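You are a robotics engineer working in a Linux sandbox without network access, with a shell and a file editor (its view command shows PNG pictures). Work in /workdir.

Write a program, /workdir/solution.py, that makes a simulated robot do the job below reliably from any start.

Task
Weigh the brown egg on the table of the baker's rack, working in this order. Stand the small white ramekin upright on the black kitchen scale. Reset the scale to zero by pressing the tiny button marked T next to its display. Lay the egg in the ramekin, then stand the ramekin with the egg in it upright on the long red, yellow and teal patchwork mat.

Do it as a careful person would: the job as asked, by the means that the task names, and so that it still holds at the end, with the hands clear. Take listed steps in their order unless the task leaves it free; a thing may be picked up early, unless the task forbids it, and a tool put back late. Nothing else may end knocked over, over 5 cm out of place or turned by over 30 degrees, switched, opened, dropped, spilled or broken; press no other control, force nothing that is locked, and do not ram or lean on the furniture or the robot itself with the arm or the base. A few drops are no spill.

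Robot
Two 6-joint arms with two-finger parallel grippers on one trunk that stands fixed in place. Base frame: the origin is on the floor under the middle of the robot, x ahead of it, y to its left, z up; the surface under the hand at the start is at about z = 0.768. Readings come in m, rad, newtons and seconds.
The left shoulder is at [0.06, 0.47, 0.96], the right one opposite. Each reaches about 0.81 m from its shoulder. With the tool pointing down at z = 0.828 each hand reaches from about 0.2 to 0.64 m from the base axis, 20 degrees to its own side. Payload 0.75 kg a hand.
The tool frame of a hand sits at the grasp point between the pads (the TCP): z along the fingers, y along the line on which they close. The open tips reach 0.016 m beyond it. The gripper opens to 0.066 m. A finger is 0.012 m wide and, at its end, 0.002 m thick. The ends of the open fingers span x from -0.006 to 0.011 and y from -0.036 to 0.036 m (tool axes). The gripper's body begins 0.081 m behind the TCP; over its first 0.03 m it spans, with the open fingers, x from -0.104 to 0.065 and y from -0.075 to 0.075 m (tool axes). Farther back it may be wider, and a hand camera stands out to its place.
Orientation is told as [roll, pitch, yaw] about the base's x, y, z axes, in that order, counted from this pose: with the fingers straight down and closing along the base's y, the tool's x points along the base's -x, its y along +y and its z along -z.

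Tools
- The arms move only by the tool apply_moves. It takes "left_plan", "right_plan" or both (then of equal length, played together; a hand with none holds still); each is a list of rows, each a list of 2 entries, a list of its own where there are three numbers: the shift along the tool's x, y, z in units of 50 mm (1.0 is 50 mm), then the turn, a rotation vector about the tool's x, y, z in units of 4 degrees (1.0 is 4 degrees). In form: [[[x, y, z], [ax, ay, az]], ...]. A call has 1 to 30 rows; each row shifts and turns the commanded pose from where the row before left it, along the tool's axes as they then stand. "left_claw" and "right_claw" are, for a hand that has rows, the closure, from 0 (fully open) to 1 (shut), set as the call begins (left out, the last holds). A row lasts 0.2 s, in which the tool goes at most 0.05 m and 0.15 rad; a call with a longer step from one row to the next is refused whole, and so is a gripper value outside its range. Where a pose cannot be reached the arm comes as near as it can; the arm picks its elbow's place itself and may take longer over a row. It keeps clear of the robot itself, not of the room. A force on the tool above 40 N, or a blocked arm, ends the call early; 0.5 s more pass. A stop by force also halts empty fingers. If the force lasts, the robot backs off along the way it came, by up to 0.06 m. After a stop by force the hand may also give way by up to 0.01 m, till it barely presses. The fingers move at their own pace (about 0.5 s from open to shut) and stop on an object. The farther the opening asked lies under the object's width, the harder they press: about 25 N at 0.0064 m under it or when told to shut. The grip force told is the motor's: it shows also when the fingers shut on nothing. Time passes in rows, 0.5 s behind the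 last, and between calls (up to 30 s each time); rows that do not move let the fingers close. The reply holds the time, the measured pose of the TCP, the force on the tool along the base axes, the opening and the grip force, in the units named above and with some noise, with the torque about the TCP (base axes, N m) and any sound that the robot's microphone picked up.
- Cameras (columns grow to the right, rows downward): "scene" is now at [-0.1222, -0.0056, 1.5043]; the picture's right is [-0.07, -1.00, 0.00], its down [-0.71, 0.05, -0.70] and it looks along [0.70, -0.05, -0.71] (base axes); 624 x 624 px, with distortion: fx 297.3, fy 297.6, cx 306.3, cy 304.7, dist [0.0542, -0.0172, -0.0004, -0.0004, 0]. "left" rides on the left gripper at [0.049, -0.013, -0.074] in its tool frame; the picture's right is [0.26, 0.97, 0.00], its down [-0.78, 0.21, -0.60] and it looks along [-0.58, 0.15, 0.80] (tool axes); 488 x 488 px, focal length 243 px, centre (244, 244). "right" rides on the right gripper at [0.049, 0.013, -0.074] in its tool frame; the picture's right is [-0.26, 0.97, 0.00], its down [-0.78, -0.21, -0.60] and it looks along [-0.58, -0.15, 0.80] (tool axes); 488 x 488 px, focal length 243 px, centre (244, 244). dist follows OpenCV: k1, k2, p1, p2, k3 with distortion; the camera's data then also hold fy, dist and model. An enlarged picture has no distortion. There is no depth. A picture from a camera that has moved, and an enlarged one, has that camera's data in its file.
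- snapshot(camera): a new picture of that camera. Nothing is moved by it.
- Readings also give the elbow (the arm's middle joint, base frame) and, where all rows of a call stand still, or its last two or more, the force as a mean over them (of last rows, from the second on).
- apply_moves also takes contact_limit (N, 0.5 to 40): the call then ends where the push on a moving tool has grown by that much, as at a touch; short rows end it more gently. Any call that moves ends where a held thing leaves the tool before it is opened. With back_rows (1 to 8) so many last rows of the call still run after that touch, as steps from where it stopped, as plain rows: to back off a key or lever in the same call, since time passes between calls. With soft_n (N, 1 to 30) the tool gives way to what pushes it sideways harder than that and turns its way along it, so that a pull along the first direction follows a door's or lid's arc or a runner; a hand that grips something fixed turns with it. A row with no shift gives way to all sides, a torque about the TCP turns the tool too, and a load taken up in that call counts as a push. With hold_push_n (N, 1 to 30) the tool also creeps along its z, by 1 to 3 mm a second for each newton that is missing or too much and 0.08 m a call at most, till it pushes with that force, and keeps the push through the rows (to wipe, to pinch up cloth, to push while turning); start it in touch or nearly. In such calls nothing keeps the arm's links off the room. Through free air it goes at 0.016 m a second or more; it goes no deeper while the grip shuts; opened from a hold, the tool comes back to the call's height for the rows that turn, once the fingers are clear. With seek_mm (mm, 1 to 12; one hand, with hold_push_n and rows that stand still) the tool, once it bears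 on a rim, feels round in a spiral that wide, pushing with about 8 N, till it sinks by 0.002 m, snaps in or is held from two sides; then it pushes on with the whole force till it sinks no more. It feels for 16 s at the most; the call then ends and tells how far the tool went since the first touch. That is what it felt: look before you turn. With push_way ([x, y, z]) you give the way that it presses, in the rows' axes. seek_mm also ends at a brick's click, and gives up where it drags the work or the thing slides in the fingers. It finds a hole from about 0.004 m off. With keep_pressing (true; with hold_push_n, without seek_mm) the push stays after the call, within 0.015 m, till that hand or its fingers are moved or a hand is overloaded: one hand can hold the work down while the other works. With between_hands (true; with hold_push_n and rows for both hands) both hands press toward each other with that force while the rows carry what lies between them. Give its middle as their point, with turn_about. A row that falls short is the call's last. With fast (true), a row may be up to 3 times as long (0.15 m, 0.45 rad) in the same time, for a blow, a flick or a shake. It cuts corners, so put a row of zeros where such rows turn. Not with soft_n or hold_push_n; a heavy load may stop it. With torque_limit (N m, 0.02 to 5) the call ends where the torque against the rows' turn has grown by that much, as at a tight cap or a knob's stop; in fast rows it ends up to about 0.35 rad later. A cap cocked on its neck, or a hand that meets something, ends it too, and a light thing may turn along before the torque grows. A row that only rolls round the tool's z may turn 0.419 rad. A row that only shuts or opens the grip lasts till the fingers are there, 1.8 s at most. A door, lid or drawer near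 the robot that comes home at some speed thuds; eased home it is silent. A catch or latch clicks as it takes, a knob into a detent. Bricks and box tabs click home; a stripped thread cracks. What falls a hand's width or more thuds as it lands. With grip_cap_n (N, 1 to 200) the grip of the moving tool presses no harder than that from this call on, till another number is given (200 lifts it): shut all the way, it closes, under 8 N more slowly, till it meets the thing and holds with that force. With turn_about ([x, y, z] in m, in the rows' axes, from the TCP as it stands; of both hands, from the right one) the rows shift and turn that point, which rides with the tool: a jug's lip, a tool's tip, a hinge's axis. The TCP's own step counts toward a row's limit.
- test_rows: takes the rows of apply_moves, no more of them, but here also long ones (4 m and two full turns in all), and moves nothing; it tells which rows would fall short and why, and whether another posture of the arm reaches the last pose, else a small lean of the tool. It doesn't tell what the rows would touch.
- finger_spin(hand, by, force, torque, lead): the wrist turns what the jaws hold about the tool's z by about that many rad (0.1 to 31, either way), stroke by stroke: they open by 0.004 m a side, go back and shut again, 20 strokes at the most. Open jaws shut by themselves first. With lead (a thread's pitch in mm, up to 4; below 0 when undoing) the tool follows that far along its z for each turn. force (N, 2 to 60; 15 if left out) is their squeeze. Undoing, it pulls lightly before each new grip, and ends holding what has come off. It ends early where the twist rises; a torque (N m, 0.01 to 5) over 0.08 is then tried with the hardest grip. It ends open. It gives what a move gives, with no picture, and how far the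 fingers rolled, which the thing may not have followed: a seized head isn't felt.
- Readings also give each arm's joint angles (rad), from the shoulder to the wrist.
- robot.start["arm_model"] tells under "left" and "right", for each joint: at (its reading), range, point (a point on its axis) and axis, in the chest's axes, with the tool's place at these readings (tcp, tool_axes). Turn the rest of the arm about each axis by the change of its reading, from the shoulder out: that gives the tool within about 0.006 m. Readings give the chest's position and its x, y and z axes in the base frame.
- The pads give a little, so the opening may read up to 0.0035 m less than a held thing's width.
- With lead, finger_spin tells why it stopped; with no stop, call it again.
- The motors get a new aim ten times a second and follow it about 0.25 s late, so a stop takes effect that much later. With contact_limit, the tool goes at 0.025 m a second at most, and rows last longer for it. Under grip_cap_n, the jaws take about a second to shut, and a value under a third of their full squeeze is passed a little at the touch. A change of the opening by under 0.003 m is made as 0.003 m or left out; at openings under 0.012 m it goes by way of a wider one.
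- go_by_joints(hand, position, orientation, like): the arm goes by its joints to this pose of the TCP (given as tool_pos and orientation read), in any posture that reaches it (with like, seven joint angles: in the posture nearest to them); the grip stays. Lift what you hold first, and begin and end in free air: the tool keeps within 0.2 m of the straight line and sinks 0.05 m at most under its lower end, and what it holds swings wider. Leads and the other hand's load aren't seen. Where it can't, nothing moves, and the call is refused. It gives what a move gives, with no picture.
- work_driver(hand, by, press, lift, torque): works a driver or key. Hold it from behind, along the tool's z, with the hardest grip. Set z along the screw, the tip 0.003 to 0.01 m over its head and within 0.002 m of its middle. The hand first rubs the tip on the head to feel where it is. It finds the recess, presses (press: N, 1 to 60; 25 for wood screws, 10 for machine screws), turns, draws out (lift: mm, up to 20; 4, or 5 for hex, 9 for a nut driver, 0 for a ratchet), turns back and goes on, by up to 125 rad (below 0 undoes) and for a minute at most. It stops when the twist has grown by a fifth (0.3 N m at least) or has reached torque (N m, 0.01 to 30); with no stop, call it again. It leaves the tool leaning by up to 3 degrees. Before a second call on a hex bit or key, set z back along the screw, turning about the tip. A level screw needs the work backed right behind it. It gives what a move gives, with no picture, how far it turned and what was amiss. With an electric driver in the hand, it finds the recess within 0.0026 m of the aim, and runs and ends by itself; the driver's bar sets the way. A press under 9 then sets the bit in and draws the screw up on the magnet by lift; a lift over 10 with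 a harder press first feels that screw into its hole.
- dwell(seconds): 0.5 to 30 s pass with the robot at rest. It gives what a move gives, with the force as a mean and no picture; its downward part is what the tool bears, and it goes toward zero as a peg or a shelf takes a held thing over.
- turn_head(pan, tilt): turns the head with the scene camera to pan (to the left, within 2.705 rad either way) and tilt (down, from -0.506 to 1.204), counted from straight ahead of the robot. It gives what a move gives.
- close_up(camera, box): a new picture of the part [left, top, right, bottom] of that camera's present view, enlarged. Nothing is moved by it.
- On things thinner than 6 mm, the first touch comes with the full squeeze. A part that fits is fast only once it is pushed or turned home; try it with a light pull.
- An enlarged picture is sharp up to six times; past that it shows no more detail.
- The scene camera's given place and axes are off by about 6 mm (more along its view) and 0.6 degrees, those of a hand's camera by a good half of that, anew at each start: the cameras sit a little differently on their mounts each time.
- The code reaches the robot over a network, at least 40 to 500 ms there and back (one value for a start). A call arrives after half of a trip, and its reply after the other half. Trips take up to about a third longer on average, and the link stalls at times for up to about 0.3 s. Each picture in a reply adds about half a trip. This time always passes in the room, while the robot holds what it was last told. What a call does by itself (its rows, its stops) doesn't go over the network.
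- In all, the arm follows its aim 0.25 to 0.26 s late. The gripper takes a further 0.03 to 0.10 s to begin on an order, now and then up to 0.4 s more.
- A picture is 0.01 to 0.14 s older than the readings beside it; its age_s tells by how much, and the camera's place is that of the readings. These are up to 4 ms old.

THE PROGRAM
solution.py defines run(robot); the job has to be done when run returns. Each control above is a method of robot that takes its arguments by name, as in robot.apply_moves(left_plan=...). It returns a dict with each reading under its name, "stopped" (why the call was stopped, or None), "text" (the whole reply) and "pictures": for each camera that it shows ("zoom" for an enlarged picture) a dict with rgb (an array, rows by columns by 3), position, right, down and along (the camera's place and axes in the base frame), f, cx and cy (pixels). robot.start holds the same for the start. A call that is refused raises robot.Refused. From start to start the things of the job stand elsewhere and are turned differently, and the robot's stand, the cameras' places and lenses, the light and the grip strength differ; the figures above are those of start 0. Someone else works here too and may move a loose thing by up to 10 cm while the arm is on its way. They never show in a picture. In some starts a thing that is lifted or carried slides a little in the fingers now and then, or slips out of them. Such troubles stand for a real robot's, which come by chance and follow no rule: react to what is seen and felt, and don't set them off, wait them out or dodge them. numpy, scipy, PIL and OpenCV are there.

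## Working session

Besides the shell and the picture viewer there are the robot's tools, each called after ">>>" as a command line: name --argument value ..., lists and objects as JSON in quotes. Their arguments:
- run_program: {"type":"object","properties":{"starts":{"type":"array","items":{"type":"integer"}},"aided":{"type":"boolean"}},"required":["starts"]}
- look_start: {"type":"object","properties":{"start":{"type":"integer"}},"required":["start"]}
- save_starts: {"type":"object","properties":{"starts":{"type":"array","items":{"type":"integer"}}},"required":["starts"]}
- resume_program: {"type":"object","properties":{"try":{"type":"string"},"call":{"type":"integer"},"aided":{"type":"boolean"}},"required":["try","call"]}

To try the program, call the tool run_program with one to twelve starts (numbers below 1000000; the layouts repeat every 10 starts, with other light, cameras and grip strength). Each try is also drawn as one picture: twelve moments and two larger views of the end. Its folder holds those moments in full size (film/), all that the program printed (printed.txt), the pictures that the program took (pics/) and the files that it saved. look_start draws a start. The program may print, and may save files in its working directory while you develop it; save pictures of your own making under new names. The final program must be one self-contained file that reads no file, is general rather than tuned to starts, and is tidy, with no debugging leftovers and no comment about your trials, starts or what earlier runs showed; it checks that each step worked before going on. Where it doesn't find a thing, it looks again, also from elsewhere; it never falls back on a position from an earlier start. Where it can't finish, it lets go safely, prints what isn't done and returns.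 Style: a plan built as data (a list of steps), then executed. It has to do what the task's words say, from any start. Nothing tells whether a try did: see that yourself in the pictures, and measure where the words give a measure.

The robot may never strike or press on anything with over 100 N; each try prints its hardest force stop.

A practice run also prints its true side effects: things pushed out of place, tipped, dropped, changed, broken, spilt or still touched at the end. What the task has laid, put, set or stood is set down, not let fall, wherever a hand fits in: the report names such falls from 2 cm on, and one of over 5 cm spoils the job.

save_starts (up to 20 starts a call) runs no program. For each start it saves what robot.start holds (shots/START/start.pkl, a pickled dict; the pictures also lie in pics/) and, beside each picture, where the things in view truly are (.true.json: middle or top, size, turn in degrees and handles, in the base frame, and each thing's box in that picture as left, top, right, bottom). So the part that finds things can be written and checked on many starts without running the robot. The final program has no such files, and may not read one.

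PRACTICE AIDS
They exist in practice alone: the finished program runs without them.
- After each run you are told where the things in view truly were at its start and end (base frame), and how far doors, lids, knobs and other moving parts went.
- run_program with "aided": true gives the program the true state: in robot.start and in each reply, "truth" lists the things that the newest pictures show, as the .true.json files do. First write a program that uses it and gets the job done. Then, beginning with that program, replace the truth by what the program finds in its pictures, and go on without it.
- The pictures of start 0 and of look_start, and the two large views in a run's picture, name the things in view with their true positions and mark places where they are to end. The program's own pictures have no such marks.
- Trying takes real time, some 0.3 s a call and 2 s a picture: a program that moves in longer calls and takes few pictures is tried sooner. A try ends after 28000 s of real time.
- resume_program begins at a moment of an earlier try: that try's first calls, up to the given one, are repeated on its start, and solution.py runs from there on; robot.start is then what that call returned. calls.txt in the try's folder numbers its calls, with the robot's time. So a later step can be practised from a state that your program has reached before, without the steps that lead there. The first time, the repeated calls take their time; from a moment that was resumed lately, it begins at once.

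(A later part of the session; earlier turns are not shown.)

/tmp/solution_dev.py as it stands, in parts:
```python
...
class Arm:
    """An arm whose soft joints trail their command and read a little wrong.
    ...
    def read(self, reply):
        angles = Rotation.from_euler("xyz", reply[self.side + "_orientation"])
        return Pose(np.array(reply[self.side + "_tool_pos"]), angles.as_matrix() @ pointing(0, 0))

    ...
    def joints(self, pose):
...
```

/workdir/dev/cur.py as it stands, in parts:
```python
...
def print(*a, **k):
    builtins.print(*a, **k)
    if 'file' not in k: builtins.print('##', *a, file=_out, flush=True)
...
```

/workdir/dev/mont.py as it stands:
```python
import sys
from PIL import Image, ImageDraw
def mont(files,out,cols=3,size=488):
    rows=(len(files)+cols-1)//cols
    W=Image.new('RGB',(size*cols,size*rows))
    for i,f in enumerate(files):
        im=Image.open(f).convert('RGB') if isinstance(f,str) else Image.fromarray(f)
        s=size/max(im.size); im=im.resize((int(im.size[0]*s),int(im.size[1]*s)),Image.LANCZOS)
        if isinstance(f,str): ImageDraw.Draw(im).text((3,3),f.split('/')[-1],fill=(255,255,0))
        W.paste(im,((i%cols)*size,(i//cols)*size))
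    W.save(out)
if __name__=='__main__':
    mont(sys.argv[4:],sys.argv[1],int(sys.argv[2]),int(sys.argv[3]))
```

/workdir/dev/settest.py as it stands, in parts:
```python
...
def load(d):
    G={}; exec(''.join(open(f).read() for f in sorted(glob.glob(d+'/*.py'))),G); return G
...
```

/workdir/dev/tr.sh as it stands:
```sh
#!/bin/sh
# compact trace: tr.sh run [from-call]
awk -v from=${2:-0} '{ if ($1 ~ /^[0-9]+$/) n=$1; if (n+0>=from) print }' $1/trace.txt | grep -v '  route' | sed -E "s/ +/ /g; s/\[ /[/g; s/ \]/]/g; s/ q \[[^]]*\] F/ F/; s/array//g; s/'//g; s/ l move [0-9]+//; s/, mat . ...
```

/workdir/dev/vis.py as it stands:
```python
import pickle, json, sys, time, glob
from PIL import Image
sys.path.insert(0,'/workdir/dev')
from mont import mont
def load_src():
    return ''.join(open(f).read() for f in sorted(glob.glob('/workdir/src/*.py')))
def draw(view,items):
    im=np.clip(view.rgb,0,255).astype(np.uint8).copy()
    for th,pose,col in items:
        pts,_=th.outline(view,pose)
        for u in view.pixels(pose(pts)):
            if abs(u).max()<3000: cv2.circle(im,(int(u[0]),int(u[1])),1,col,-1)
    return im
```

>>> run_program --starts '[73,64,80,81]' --aided true

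```text
start 73: the program ran to its end; ended at 262 s after 133 calls; force stops 0; side effects: none; picture: runs/027_start73/film.png
truly, at the start (base frame, m): ramekin middle [0.408, 0.065, 0.787], turned 20.0 degrees; kitchen scale pan top [0.488, 0.21, 0.788], turned -90.0 degrees; kitchen scale tare button middle [0.384, 0.155, 0.789], slid to -0.0 (shut 0.0, open 0.002); hen egg middle [0.568, 0.052, 0.791], turned -59.0 degrees; quilted table mat middle [0.431, -0.233, 0.773], its own corners [[0.502, -0.474, 0.773], [0.501, 0.002, 0.773], [0.363, 0.008, 0.773], [0.364, -0.469, 0.773]], 100% lying open; kitchen scale middle [0.47, 0.21, 0.779], turned -90.0 degrees; bread box door middle [0.564, -0.215, 0.882], turned to -0.0 degrees (shut 0.0, open 92.0); blue canning jar middle [0.615, -0.25, 1.181], turned 90.0 degrees
truly, at the end (base frame, m): ramekin middle [0.426, -0.053, 0.793], turned 27.0 degrees; kitchen scale pan top [0.488, 0.21, 0.788], turned -90.0 degrees; hen egg middle [0.429, -0.055, 0.807], turned 28.0 degrees; quilted table mat middle [0.431, -0.233, 0.773], its own corners [[0.502, -0.474, 0.773], [0.501, 0.002, 0.773], [0.363, 0.008, 0.773], [0.364, -0.469, 0.773]], 100% lying open; kitchen scale middle [0.47, 0.21, 0.779], turned -90.0 degrees; bread box door middle [0.564, -0.215, 0.882], turned to -0.0 degrees (shut 0.0, open 92.0); microwave stop button middle [0.501, 0.661, 1.068], slid to -0.0 (shut 0.0, open 0.002); microwave start button middle [0.539, 0.633, 1.068], slid to -0.0 (shut 0.0, open 0.002); microwave timer dial middle [0.513, 0.636, 1.15], turned to 0.0 degrees (shut 0.0, open 270.0); blue canning jar middle [0.615, -0.25, 1.181], turned 90.0 degrees
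truly, parts that move: kitchen scale tare button slides from 0 (shut) to 2 (open) mm: -0 at the start, -0 to 2 on the way, -0 at the end; bread box door turns from 0 (shut) to 92 (open) degrees: -0 at the start, -0 to -0 on the way, -0 at the end; microwave stop button slides from 0 (shut) to 2 (open) mm: -0 at the start, -0 to -0 on the way, -0 at the end; microwave start button slides from 0 (shut) to 2 (open) mm: -0 at the start, -0 to -0 on the way, -0 at the end; microwave timer dial turns from 0 (shut) to 270 (open) degrees: 0 at the start, 0 to 0 on the way, 0 at the end
Next: stand the ramekin on the scale
CORRUPT ['ramekin'] [46.1 12.   0. ]
Trouble: the ramekin isn't where it was
Next: stand the ramekin on the scale
CORRUPT ['scale'] [ 85.9 -35.3   0. ]
Trouble: there is no way to stand the ramekin on the scale
Next: stand the ramekin on the scale
Next: reset the scale to zero
CORRUPT ['scale', 'ramekin'] [  2.5 -40.1   0. ]
Next: lay the egg in the ramekin
CORRUPT ['egg'] [-12.9  24.5   0. ]
Trouble: the egg isn't where it was
Next: lay the egg in the ramekin
CORRUPT ['scale', 'ramekin'] [-15.4 -41.5   0. ]
Next: stand the ramekin with the egg on the mat
CORRUPT ['mat'] [-12.9  84.    0. ]
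All steps are done.

start 64: the program ran to its end; ended at 498 s after 264 calls; force stops 0; side effects: none; picture: runs/027_start64/film.png
truly, at the start (base frame, m): ramekin middle [0.471, 0.06, 0.787], turned 23.0 degrees; kitchen scale pan top [0.538, 0.21, 0.788], turned -90.0 degrees; kitchen scale tare button middle [0.434, 0.155, 0.789], slid to -0.0 (shut 0.0, open 0.002); hen egg middle [0.601, 0.046, 0.791], turned -169.0 degrees; quilted table mat middle [0.481, -0.233, 0.773], its own corners [[0.552, -0.474, 0.773], [0.551, 0.002, 0.773], [0.413, 0.008, 0.773], [0.414, -0.469, 0.773]], 100% lying open; kitchen scale middle [0.52, 0.21, 0.779], turned -90.0 degrees; bread box door middle [0.614, -0.215, 0.882], turned to -0.0 degrees (shut 0.0, open 92.0); blue canning jar middle [0.665, -0.25, 1.181], turned 90.0 degrees
truly, at the end (base frame, m): ramekin middle [0.522, 0.193, 0.805], turned 42.0 degrees; kitchen scale pan top [0.538, 0.21, 0.788], turned -90.0 degrees; kitchen scale tare button middle [0.434, 0.155, 0.789], slid to -0.0 (shut 0.0, open 0.002); hen egg middle [0.595, 0.044, 0.789], turned -174.0 degrees; quilted table mat middle [0.481, -0.233, 0.773], its own corners [[0.552, -0.474, 0.773], [0.551, 0.002, 0.773], [0.413, 0.008, 0.773], [0.414, -0.469, 0.773]], 100% lying open; kitchen scale middle [0.52, 0.21, 0.779], turned -90.0 degrees; bread box door middle [0.614, -0.215, 0.882], turned to -0.0 degrees (shut 0.0, open 92.0)
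truly, parts that move: kitchen scale tare button slides from 0 (shut) to 2 (open) mm: -0 at the start, -0 to 2 on the way, -0 at the end; bread box door turns from 0 (shut) to 92 (open) degrees: -0 at the start, -0 to -0 on the way, -0 at the end; microwave stop button slides from 0 (shut) to 2 (open) mm: -0 at the start, -0 to -0 on the way, -0 at the end; microwave start button slides from 0 (shut) to 2 (open) mm: -0 at the start, -0 to -0 on the way, -0 at the end
s far as the arm can
While making room: the left arm stopped: left hand out of reach, approached as far as the arm can
While making room: the left arm stopped: left hand out of reach, approached as far as the arm can
While making room: the left arm stopped: left hand out of reach, approached as far as the arm can
While making room: the left arm stopped: left hand out of reach, approached as far as the arm can
Next: lay the egg in the ramekin
Trouble: the left arm stopped: left hand out of reach, approached as far as the arm can
While making room: the left arm stopped: left hand out of reach, approached as far as the arm can
While making room: the left arm stopped: left hand out of reach, approached as far as the arm can
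While making room: the left arm stopped: left hand out of reach, approached as far as the arm can
While making room: the left arm stopped: left hand out of reach, approached as far as the arm can
Next: lay the egg in the ramekin
Trouble: the hand doesn't get to its place
While making room: the left arm stopped: left hand out of reach, approached as far as the arm can
While making room: the left arm stopped: left hand out of reach, approached as far as the arm can
While making room: the left arm stopped: left hand out of reach, approached as far as the arm can
While making room: the left arm stopped: left hand out of reach, approached as far as the arm can
Next: lay the egg in the ramekin
Trouble: the left arm stopped: left hand out of reach, approached as far as the arm can
While making room: the left arm stopped: left hand out of reach, approached as far as the arm can
While making room: the left arm stopped: left hand out of reach, approached as far as the arm can
While making room: the left arm stopped: left hand out of reach, approached as far as the arm can
While making room: the left arm stopped: left hand out of reach, approached as far as the arm can
Next: lay the egg in the ramekin
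Trouble: the left arm stopped: left hand out of reach, approached as far as the arm can
While making room: the left arm stopped: left hand out of reach, approached as far as the arm can
While making room: the left arm stopped: left hand out of reach, approached as far as the arm can
While making room: the left arm stopped: left hand out of reach, approached as far as the arm can
While making room: the left arm stopped: left hand out of reach, approached as far as the arm can
Not done: lay the egg in the ramekin; stand the ramekin with the egg on the mat

start 80: the program ran to its end; ended at 325 s after 148 calls; force stops 0; side effects: none; picture: runs/027_start80/film.png
truly, at the start (base frame, m): ramekin middle [0.506, 0.101, 0.787], turned -1.0 degrees; kitchen scale pan top [0.538, 0.26, 0.788], turned -90.0 degrees; kitchen scale tare button middle [0.434, 0.205, 0.789], slid to -0.0 (shut 0.0, open 0.002); hen egg middle [0.595, 0.117, 0.791], turned -16.0 degrees; quilted table mat middle [0.481, -0.182, 0.773], its own corners [[0.553, -0.424, 0.773], [0.551, 0.053, 0.773], [0.413, 0.058, 0.773], [0.414, -0.419, 0.773]], 100% lying open; kitchen scale middle [0.52, 0.26, 0.779], turned -90.0 degrees; bread box door middle [0.614, -0.165, 0.882], turned to -0.0 degrees (shut 0.0, open 92.0); blue canning jar middle [0.665, -0.2, 1.181], turned 90.0 degrees
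truly, at the end (base frame, m): ramekin middle [0.476, -0.028, 0.793], turned 50.0 degrees; kitchen scale pan top [0.538, 0.26, 0.788], turned -90.0 degrees; hen egg middle [0.478, -0.029, 0.806], turned 7.0 degrees; quilted table mat middle [0.481, -0.182, 0.773], its own corners [[0.553, -0.424, 0.773], [0.551, 0.053, 0.773], [0.413, 0.058, 0.773], [0.414, -0.419, 0.773]], 100% lying open; kitchen scale middle [0.52, 0.26, 0.779], turned -90.0 degrees
truly, parts that move: kitchen scale tare button slides from 0 (shut) to 2 (open) mm: -0 at the start, -0 to 2 on the way, -0 at the end; bread box door turns from 0 (shut) to 92 (open) degrees: -0 at the start, -0 to -0 on the way, -0 at the end; microwave start button slides from 0 (shut) to 2 (open) mm: -0 at the start, -0 to -0 on the way, -0 at the end; microwave stop button slides from 0 (shut) to 2 (open) mm: -0 at the start, -0 to -0 on the way, -0 at the end
Next: stand the ramekin on the scale
CORRUPT ['ramekin'] [-60.8  31.4   0. ]
Trouble: the ramekin isn't where it was
Next: stand the ramekin on the scale
CORRUPT ['scale'] [72.7 33.9  0. ]
Next: reset the scale to zero
CORRUPT ['scale', 'ramekin'] [ 63.6 -12.9   0. ]
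Trouble: the scale isn't where it was
Next: reset the scale to zero
Next: lay the egg in the ramekin
CORRUPT ['egg'] [-78.9  20.2   0. ]
Trouble: the egg isn't where it was
Next: lay the egg in the ramekin
CORRUPT ['scale', 'ramekin'] [56.3 32.2  0. ]
Trouble: the ramekin has left the scale
Next: lay the egg in the ramekin
Next: stand the ramekin with the egg on the mat
CORRUPT ['mat'] [-16.2  65.4   0. ]
All steps are done.

start 81: the program ran to its end; ended at 337 s after 155 calls; force stops 0; side effects: none; picture: runs/027_start81/film.png
truly, at the start (base frame, m): ramekin middle [0.36, 0.022, 0.787], turned 90.0 degrees; kitchen scale pan top [0.488, 0.16, 0.788], turned -90.0 degrees; kitchen scale tare button middle [0.384, 0.105, 0.789], slid to -0.0 (shut 0.0, open 0.002); hen egg middle [0.486, -0.009, 0.791], turned -14.0 degrees; quilted table mat middle [0.431, -0.283, 0.773], its own corners [[0.502, -0.524, 0.773], [0.501, -0.048, 0.773], [0.363, -0.042, 0.773], [0.364, -0.519, 0.773]], 100% lying open; bread box door middle [0.564, -0.265, 0.882], turned to -0.0 degrees (shut 0.0, open 92.0); blue canning jar middle [0.615, -0.3, 1.181], turned 90.0 degrees; kitchen scale middle [0.47, 0.16, 0.779], turned -90.0 degrees; bread box middle [0.689, -0.265, 0.884], turned -90.0 degrees
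truly, at the end (base frame, m): ramekin middle [0.431, -0.114, 0.793], turned 142.0 degrees; kitchen scale pan top [0.488, 0.16, 0.788], turned -90.0 degrees; hen egg middle [0.432, -0.115, 0.807], turned -22.0 degrees; quilted table mat middle [0.431, -0.283, 0.773], its own corners [[0.502, -0.524, 0.773], [0.501, -0.048, 0.773], [0.363, -0.042, 0.773], [0.364, -0.519, 0.773]], 100% lying open; kitchen scale middle [0.47, 0.16, 0.779], turned -90.0 degrees; microwave stop button middle [0.501, 0.611, 1.068], slid to -0.0 (shut 0.0, open 0.002); bread box door middle [0.564, -0.265, 0.882], turned to -0.0 degrees (shut 0.0, open 92.0); microwave start button middle [0.539, 0.583, 1.068], slid to -0.0 (shut 0.0, open 0.002); microwave timer dial middle [0.513, 0.586, 1.15], turned to 0.0 degrees (shut 0.0, open 270.0); blue canning jar middle [0.615, -0.3, 1.181], turned 90.0 degrees; microwave door middle [0.334, 0.747, 1.152], turned to 0.0 degrees (shut 0.0, open 100.0); air fryer timer dial middle [0.378, 0.732, 0.815], turned to 0.0 degrees (shut 0.0, open 240.0)
truly, parts that move: kitchen scale tare button slides from 0 (shut) to 2 (open) mm: -0 at the start, -0 to 2 on the way, -0 at the end; bread box door turns from 0 (shut) to 92 (open) degrees: -0 at the start, -0 to -0 on the way, -0 at the end; microwave stop button slides from 0 (shut) to 2 (open) mm: -0 at the start, -0 to -0 on the way, -0 at the end; microwave start button slides from 0 (shut) to 2 (open) mm: -0 at the start, -0 to -0 on the way, -0 at the end; microwave timer dial turns from 0 (shut) to 270 (open) degrees: 0 at the start, 0 to 0 on the way, 0 at the end; microwave door turns from 0 (shut) to 100 (open) degrees: 0 at the start, 0 to 0 on the way, 0 at the end; air fryer timer dial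 turns from 0 (shut) to 240 (open) degrees: 0 at the start, 0 to 0 on the way, 0 at the end
Next: stand the ramekin on the scale
CORRUPT ['ramekin'] [ -3.3 -27.2   0. ]
CORRUPT ['scale'] [93.  -0.8  0. ]
Trouble: there is no way to stand the ramekin on the scale
Next: stand the ramekin on the scale
Next: reset the scale to zero
CORRUPT ['scale', 'ramekin'] [-27.3 -78.3   0. ]
Trouble: the scale isn't where it was
Next: reset the scale to zero
Next: lay the egg in the ramekin
CORRUPT ['egg'] [-43.7  32.9   0. ]
Trouble: the egg isn't where it was
Next: lay the egg in the ramekin
CORRUPT ['scale', 'ramekin'] [ 87.3 -10.4   0. ]
Trouble: the ramekin isn't where it was
Next: lay the egg in the ramekin
Next: stand the ramekin with the egg on the mat
CORRUPT ['mat'] [ 46.5 -32.5   0. ]
All steps are done.
```

```bash
cd /workdir; dev/tr.sh runs/027_start64 0 170 | grep -n -E "##" | head -20; dev/tr.sh runs/027_start64 0 190 | awk '/CORRUPT \[egg/{f=1} f' | head -60
```

```text
9:## Next: stand the ramekin on the scale
10:## CORRUPT [ramekin] [25.1 16.1 0.]
22:## CORRUPT [scale] [52.9 35.5 0.]
35:## Next: reset the scale to zero
36:## CORRUPT [scale, ramekin] [-10.8 -97.4 0.]
40:## Trouble: the scale isnt where it was
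44:## Next: reset the scale to zero
63:## Next: lay the egg in the ramekin
64:## CORRUPT [egg] [70.9 10.3 0.]
68:## Trouble: the egg isnt where it was
73:## Next: lay the egg in the ramekin
86:## CORRUPT [scale, ramekin] [64.1 -4.7 0.]
96:## Trouble: the ramekin has left the scale
108:## Next: lay the egg in the ramekin
113:## Trouble: the left arm stopped: left hand out of reach, approached as far as the arm can
116:## While making room: there is no free way
119:## While making room: the left arm stopped: left hand out of reach, approached as far as the arm can
122:## While making room: the left arm stopped: left hand out of reach, approached as far as the arm can
125:## While making room: the left arm stopped: left hand out of reach, approached as far as the arm can
129:## Next: lay the egg in the ramekin
## CORRUPT [egg] [70.9 10.3 0.]
 choose 0.9s az -46 tilt 48 q [-0.55, 1.37, 0.5, -0.39, 0.47, 0.5]
60 [640.3 77.1 856.] miss [-0.2 0.7 0.5] F [4.1, -2.6, -0.5] w 0.066
61 look 0.1s [] e [-0.2 0.1 0.2 -0.2 0.9 1.4] [5.1 -5.7 0.3] 
## Trouble: the egg isnt where it was
63 [250. 330. 990.] miss [0.1 0.3 1.3] F [2.8, -1.9, 2.9] w 0.066
 filled False 0.012
67 survey 1.4s [scale [435.6 203.2 788.] y-1 t0, ramekin [522.5 184.2 788.] y24 t0, egg [597.4 37.1 791.2] y-166 t0
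68 zero? True
## Next: lay the egg in the ramekin
 choose 1.0s az -8 tilt 60 q [-0.84, 1.22, 0.93, 1.5, 0.58, -1.9]
70 [549.9 44.1 846.2] miss [-0.7 -0.2 -1.1] F [-2.8, 3.5, -0.7] w 0.066
71 look 0.1s [egg [598.2 37.8 791.1] y-167 t4] e [-0.3 -0. 0.1 0.4 0.7 1.4] [2.8 -7.1 0.4] 
 choose 0.9s az -9 tilt 55 q [-0.82, 1.22, 0.9, 1.26, 0.54, -1.67]
72 [593.9 38.5 821.6] miss [0.7 -0.2 1.7] F [3.6, -3.3, -0.9] w 0.066
73 look 0.1s [egg [598.4 38. 791.2] y-167 t5] e [-0.4 0.1 0. 0.6 1.1 1.4] [1.8 -7.5 0.1] 
74 [594.1 38.7 796.6] miss [-0.3 -0.8 -0.4] F [0.0, -1.1, -1.6] w 0.066
75 look 0.2s [egg [598.3 38.1 791.1] y-167 t7] e [-0.4 -0. -0. 0. 1.4 0.7] [2.6 -7.4 0.2] 
76 grip 10 0.0429 8.6
77 [594.5 38.8 810.6] miss [-1.2 1. -4.1] F [3.6, -2.7, -3.6] w 0.0429
78 [594.5 38.8 810.6] miss [-0.5 -0.4 -1.6] F [0.5, 1.3, -2.1] w 0.0429
79 look 0.1s [egg [596.9 37.1 804.] y-170 t9] e [-0.4 -0. -0. 0. 1.4 0.7] [2.6 -7.4 0.2] (([2.2, -1.3, 4.6]), np.float64(-5.2))
## CORRUPT [scale, ramekin] [64.1 -4.7 0.]
 choose 0.1s az -29 tilt 15 q [-0.49, 1.03, 0.88, -0.0, 0.94, 0.0]
80 [587.7 179.9 872.3] miss [-1.1 0.5 -0.6] F [-1.6, 0.3, -0.6] w 0.0429
81 look 0.1s [egg [585.1 180.9 866.4] y177 t49] e [-0.4 -0. -0. 0. 1.4 0.7] [2.6 -7.4 0.2] (([2.5, -1.2, 4.4]), np.float64(-4.6))
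82 look 1.3s [egg [584.7 177.9 870.6] y176 t50, ramekin [521.2 176.6 787.9] y24 t0] e [-0.4 -0.2 -0.1 -0.9 1.5 0.9] [3.2 -7.5 2.] (([2.5, -1.2, 4.4]), np.float64(-4.4))
 choose 0.1s az -32 tilt 15 q [-0.55, 0.85, 1.24, 0.01, 0.77, -0.0]
83 [522.9 176.9 872.2] miss [-0.7 0.8 -0.2] F [-3.2, 0.6, -4.8] w 0.0429
84 look 0.1s [egg [519.6 177.1 861.7] y171 t48, ramekin [517.9 179.3 788.] y24 t0] e [-0.4 -0.1 -0.2 -1.3 1.6 2.5] [2.2 -7.9 -2.9] (([2.2, -1.3, 4.6]), np.float64(-4.7))
85 [519.5 179.9 862.3] miss [-0.6 -0.7 -0.1] F [-5.8, 2.6, -2.8] w 0.0429
86 look 0.2s [egg [518. 180.5 856.5] y174 t48, ramekin [518.6 180.5 788.] y24 t0] e [-0.4 -0.1 -0.2 -1. 1.5 2.6] [2.1 -7.8 -3.4] (([2.3, -1.3, 4.6]), np.float64(-4.8))
## Trouble: the ramekin has left the scale
87 grip 10 0.0429 8.1
88 [595.8 39.1 809.7] miss [-0.2 -0. 0.6] F [-9.8, 12.0, 1.0] w 0.0429
89 [595.7 39. 793.8] miss [-0.1 -0.4 0.2] F [3.3, -1.2, -2.8] w 0.0429
90 [595.5 38.6 794.] miss [-0.1 0. 0.1] F [1.8, -2.7, -3.2] w 0.0499
91 [595.5 38.6 824.] miss [0.2 -0.5 -1.3] F [10.8, -13.7, -5.4] w 0.0499
92 [595.7 38.1 852.7] miss [-0.5 -0.1 -1.5] F [-1.6, 1.5, -1.8] w 0.0499
93 [549. 75.8 852.7] miss [0.4 -1.9 0.4] F [4.7, -8.0, -2.9] w 0.0499
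94 [250. 330. 990.] miss [2.1 1.3 1.1] F [0.7, -0.3, 2.6] w 0.0499
 filled False 0.012
98 survey 2.8s [scale [434. 201.6 788.] y-0 t0, ramekin [518.6 180.5 788.] y24 t0, egg [593.9 32.4 791.2] y-169 t0
99 zero? True
## Next: lay the egg in the ramekin
 choose 0.9s az -71 tilt 45 q [-0.54, 1.24, 0.73, -0.78, 0.66, 1.16]
101 [581. 70. 858.8] miss [1.2 1.3 -1.2] F [5.3, -2.1, -2.0] w 0.0659
102 look 0.1s [egg [593.8 32.9 791.4] y-173 t3] e [-0.4 0.1 -0.1 -0.6 1.8 2.2] [2.4 -9. -3.6] 
 choose 1.4s az -15 tilt 60 q [-0.81, 1.18, 1.03, 1.66, 0.44, -1.99]
## Trouble: the left arm stopped: left hand out of reach, approached as far as the arm can
104 [583.7 47.4 867.6] miss [-2.8 2.7 -19.] F [3.6, -0.7, -2.1] w 0.0659
105 [537. 85.1 867.6] miss [-1.6 5.2 -14.9] F [3.0, -3.6, -1.2] w 0.0659
## While making room: there is no free way
106 [535.4 90.3 870.] miss [-10.7 5.9 -24.3] F [4.7, -3.4, -1.0] w 0.0659
107 [488.5 127.7 870.] miss [-2.1 2. -13.8] F [8.0, -4.1, -0.5] w 0.0659
## While making room: the left arm stopped: left hand out of reach, approached as far as the arm can
109 [252.6 323. 980.9] miss [-0. -0. 0.4] F [-5.4, 4.0, -5.7] w 0.0659
110 [205. 359.4 980.9] miss [0.7 0.4 2.7] F [-3.6, 3.1, -4.1] w 0.0659
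## While making room: the left arm stopped: left hand out of reach, approached as far as the arm can
112 [228.9 344.1 985.2] miss [0.4 -0.2 0.4] F [-8.1, 5.1, -3.3] w 0.0659
```

```bash
cd /workdir; cat > t.py <<'EOF'
import sys,glob
exec(open('/workdir/dev/vis.py').read()); exec(load_src())
np.set_printoptions(precision=2,suppress=True,linewidth=220)
L=pickle.load(open('runs/027_start64/log.pkl','rb'))
class R: start=L[0][2]
arm=Arm(R,'left')
print(L[0][2]['arm_model']['left']['range'])
for i in list(range(100,116))+[125,126,127,128]:
    n,k,r=L[i]
    if 'left_joint angles' in r and n in('apply_moves','go_by_joints'):
        print(i,n,len(k.get('left_plan',[])),np.array(r['left_joint angles']),arm.joints(arm.read(r)),r['left_tool_pos'],[ (a[:60],b) for a,b in r.items() if 'reach' in a], r['stopped'])
print(L[103][2]['text'])
EOF
python3 t.py
```

```text
[[-3.05433, 3.05433], [-1.81514, 1.22173], [0.0, 0.0], [0.03491, 3.10669], [-3.05433, 3.05433], [-1.8326, 2.19911], [-3.05433, 3.05433]]
100 apply_moves 30 [ 0.49  0.84  0.    1.13  0.79  0.7  -1.2 ] [-0.49  1.03  0.93 -0.79  0.7   1.2 ] [0.5869, 0.0855, 0.8578] [] None
101 apply_moves 1 [ 0.49  0.84  0.    1.13  0.79  0.7  -1.2 ] [-0.49  1.03  0.93 -0.79  0.7   1.2 ] [0.5871, 0.0854, 0.858] [] None
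103 apply_moves 15 [ 0.65  0.8   0.    1.37  0.81  0.02 -0.83] [-0.65  0.99  1.18 -0.8   0.02  0.82] [0.5889, 0.0624, 0.8448] [('left hand out of reach, approached as far as the arm can', "row 7 (row 7: the arm can't take that pose from this posture; short by 0.012 m and 0.052 rad)")] None
104 apply_moves 8 [ 0.65  0.76  0.    1.37  0.22  0.08 -0.24] [-0.65  0.96  1.17 -0.24  0.08  0.25] [0.5852, 0.0622, 0.8571] [] None
105 apply_moves 8 [ 0.66  0.59  0.    1.69 -0.03 -0.02  0.01] [-0.66  0.79  1.5   3.09  0.02 -3.07] [0.5322, 0.1049, 0.8518] [] None
106 apply_moves 7 [ 0.66  0.58  0.    1.69 -0.03  0.03  0.02] [-0.66  0.77  1.5  -0.01  0.03  0.02] [0.5281, 0.1063, 0.854] [] None
107 apply_moves 8 [ 0.66  0.43  0.    1.96  0.11 -0.09 -0.12] [-0.66  0.63  1.76  3.04  0.09 -3.03] [0.4825, 0.1438, 0.8554] [] None
108 apply_moves 27 [ 0.68 -0.39  0.    2.21  3.06 -1.27 -2.9 ] [-0.68 -0.19  2.02  0.08  1.27 -0.24] [0.257, 0.3313, 0.9847] [('left hand out of reach, approached as far as the arm can', 'row 23 (row 23: joint 4 at its end (1 is at the shoulder); short by 0.007 m and 0.087 rad)')] None
109 apply_moves 5 [ 0.68 -0.39  0.    2.21  3.06 -1.28 -2.9 ] [-0.68 -0.19  2.02  0.08  1.28 -0.24] [0.257, 0.3313, 0.9851] [] None
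110 apply_moves 9 [ 0.69 -0.61  0.    2.36  3.06 -1.35 -2.9 ] [-0.69 -0.41  2.16  0.08  1.35 -0.24] [0.2098, 0.3678, 0.9873] [] None
111 apply_moves 9 [ 0.67 -0.49  0.    2.28  3.06 -1.33 -2.92] [-0.67 -0.29  2.08  0.08  1.33 -0.22] [0.2332, 0.3523, 0.9889] [('left hand out of reach, approached as far as the arm can', 'row 4 (row 4: joint 4 at its end (1 is at the shoulder); short by 0.014 m and 0.052 rad)')] None
112 apply_moves 5 [ 0.67 -0.49  0.    2.28  3.06 -1.33 -2.92] [-0.67 -0.29  2.08  0.08  1.33 -0.22] [0.2336, 0.3521, 0.9893] [] None
113 apply_moves 9 [ 0.69 -0.71  0.    2.4   3.06 -1.42 -2.91] [-0.69 -0.52  2.21  0.08  1.42 -0.23] [0.1877, 0.3857, 0.991] [] None
114 apply_moves 11 [ 0.67 -0.5   0.    2.29  3.06 -1.34 -2.93] [-0.67 -0.31  2.1   0.08  1.34 -0.21] [0.2286, 0.3562, 0.9883] [('left hand out of reach, approached as far as the arm can', 'row 5 (row 5: joint 4 at its end (1 is at the shoulder); short by 0.007 m and 0.052 rad)')] None
125 apply_moves 9 [ 0.69 -0.74  0.    2.4   3.06 -1.4  -2.94] [-0.69 -0.54  2.21  0.08  1.4  -0.21] [0.1903, 0.3833, 0.9945] [] None
126 apply_moves 11 [ 0.67 -0.52  0.    2.29  3.06 -1.34 -2.94] [-0.67 -0.33  2.1   0.08  1.34 -0.2 ] [0.2285, 0.3562, 0.991] [('left hand out of reach, approached as far as the arm can', 'row 5 (row 5: joint 4 at its end (1 is at the shoulder); short by 0.007 m and 0.052 rad)')] None
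127 apply_moves 5 [ 0.67 -0.52  0.    2.29  3.06 -1.34 -2.94] [-0.67 -0.32  2.09  0.08  1.34 -0.21] [0.2292, 0.3554, 0.9914] [] None
128 apply_moves 9 [ 0.69 -0.75  0.    2.41  3.06 -1.43 -2.93] [-0.69 -0.55  2.22  0.08  1.43 -0.21] [0.1837, 0.3894, 0.9929] [] None
time: 207.2
left_tool_pos: [0.5889, 0.0624, 0.8448]
left_orientation: [0.016, -0.96, -0.691]
left_force: [1.8, 2.1, 3.9]
left_wrist_torque: [-0.04, 0.33, -0.18]
left_gripper_width: 0.0659
left_finger_force: 0.1
left_joint angles: [0.653, 0.796, 0.0, 1.372, 0.806, 0.021, -0.829]
left_elbow: [0.2629, 0.315, 1.1269]
left hand out of reach, approached as far as the arm can: row 7 (row 7: the arm can't take that pose from this posture; short by 0.012 m and 0.052 rad)
right_tool_pos: [0.2512, -0.4203, 1.0223]
right_orientation: [0.018, -0.005, -0.002]
right_force: [-0.1, 0.0, 0.0]
right_wrist_torque: [0.0, 0.0, -0.04]
right_gripper_width: 0.066
right_finger_force: 0.0
right_joint angles: [0.239, -0.541, 0.0, 2.197, 0.016, 1.475, 0.239]
right_elbow: [-0.04, -0.494, 1.248]
left joints allow a turn about the tool's z of: [3.84, -5.061]
chest position: [0.0001, 0.0001, 0.9599]
chest axes: [[1.0, 0.0, 0.0], [0.0, 1.0, 0.0], [0.0, 0.0, 1.0]]
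head pan, tilt: [-0.002, 0.85]
```

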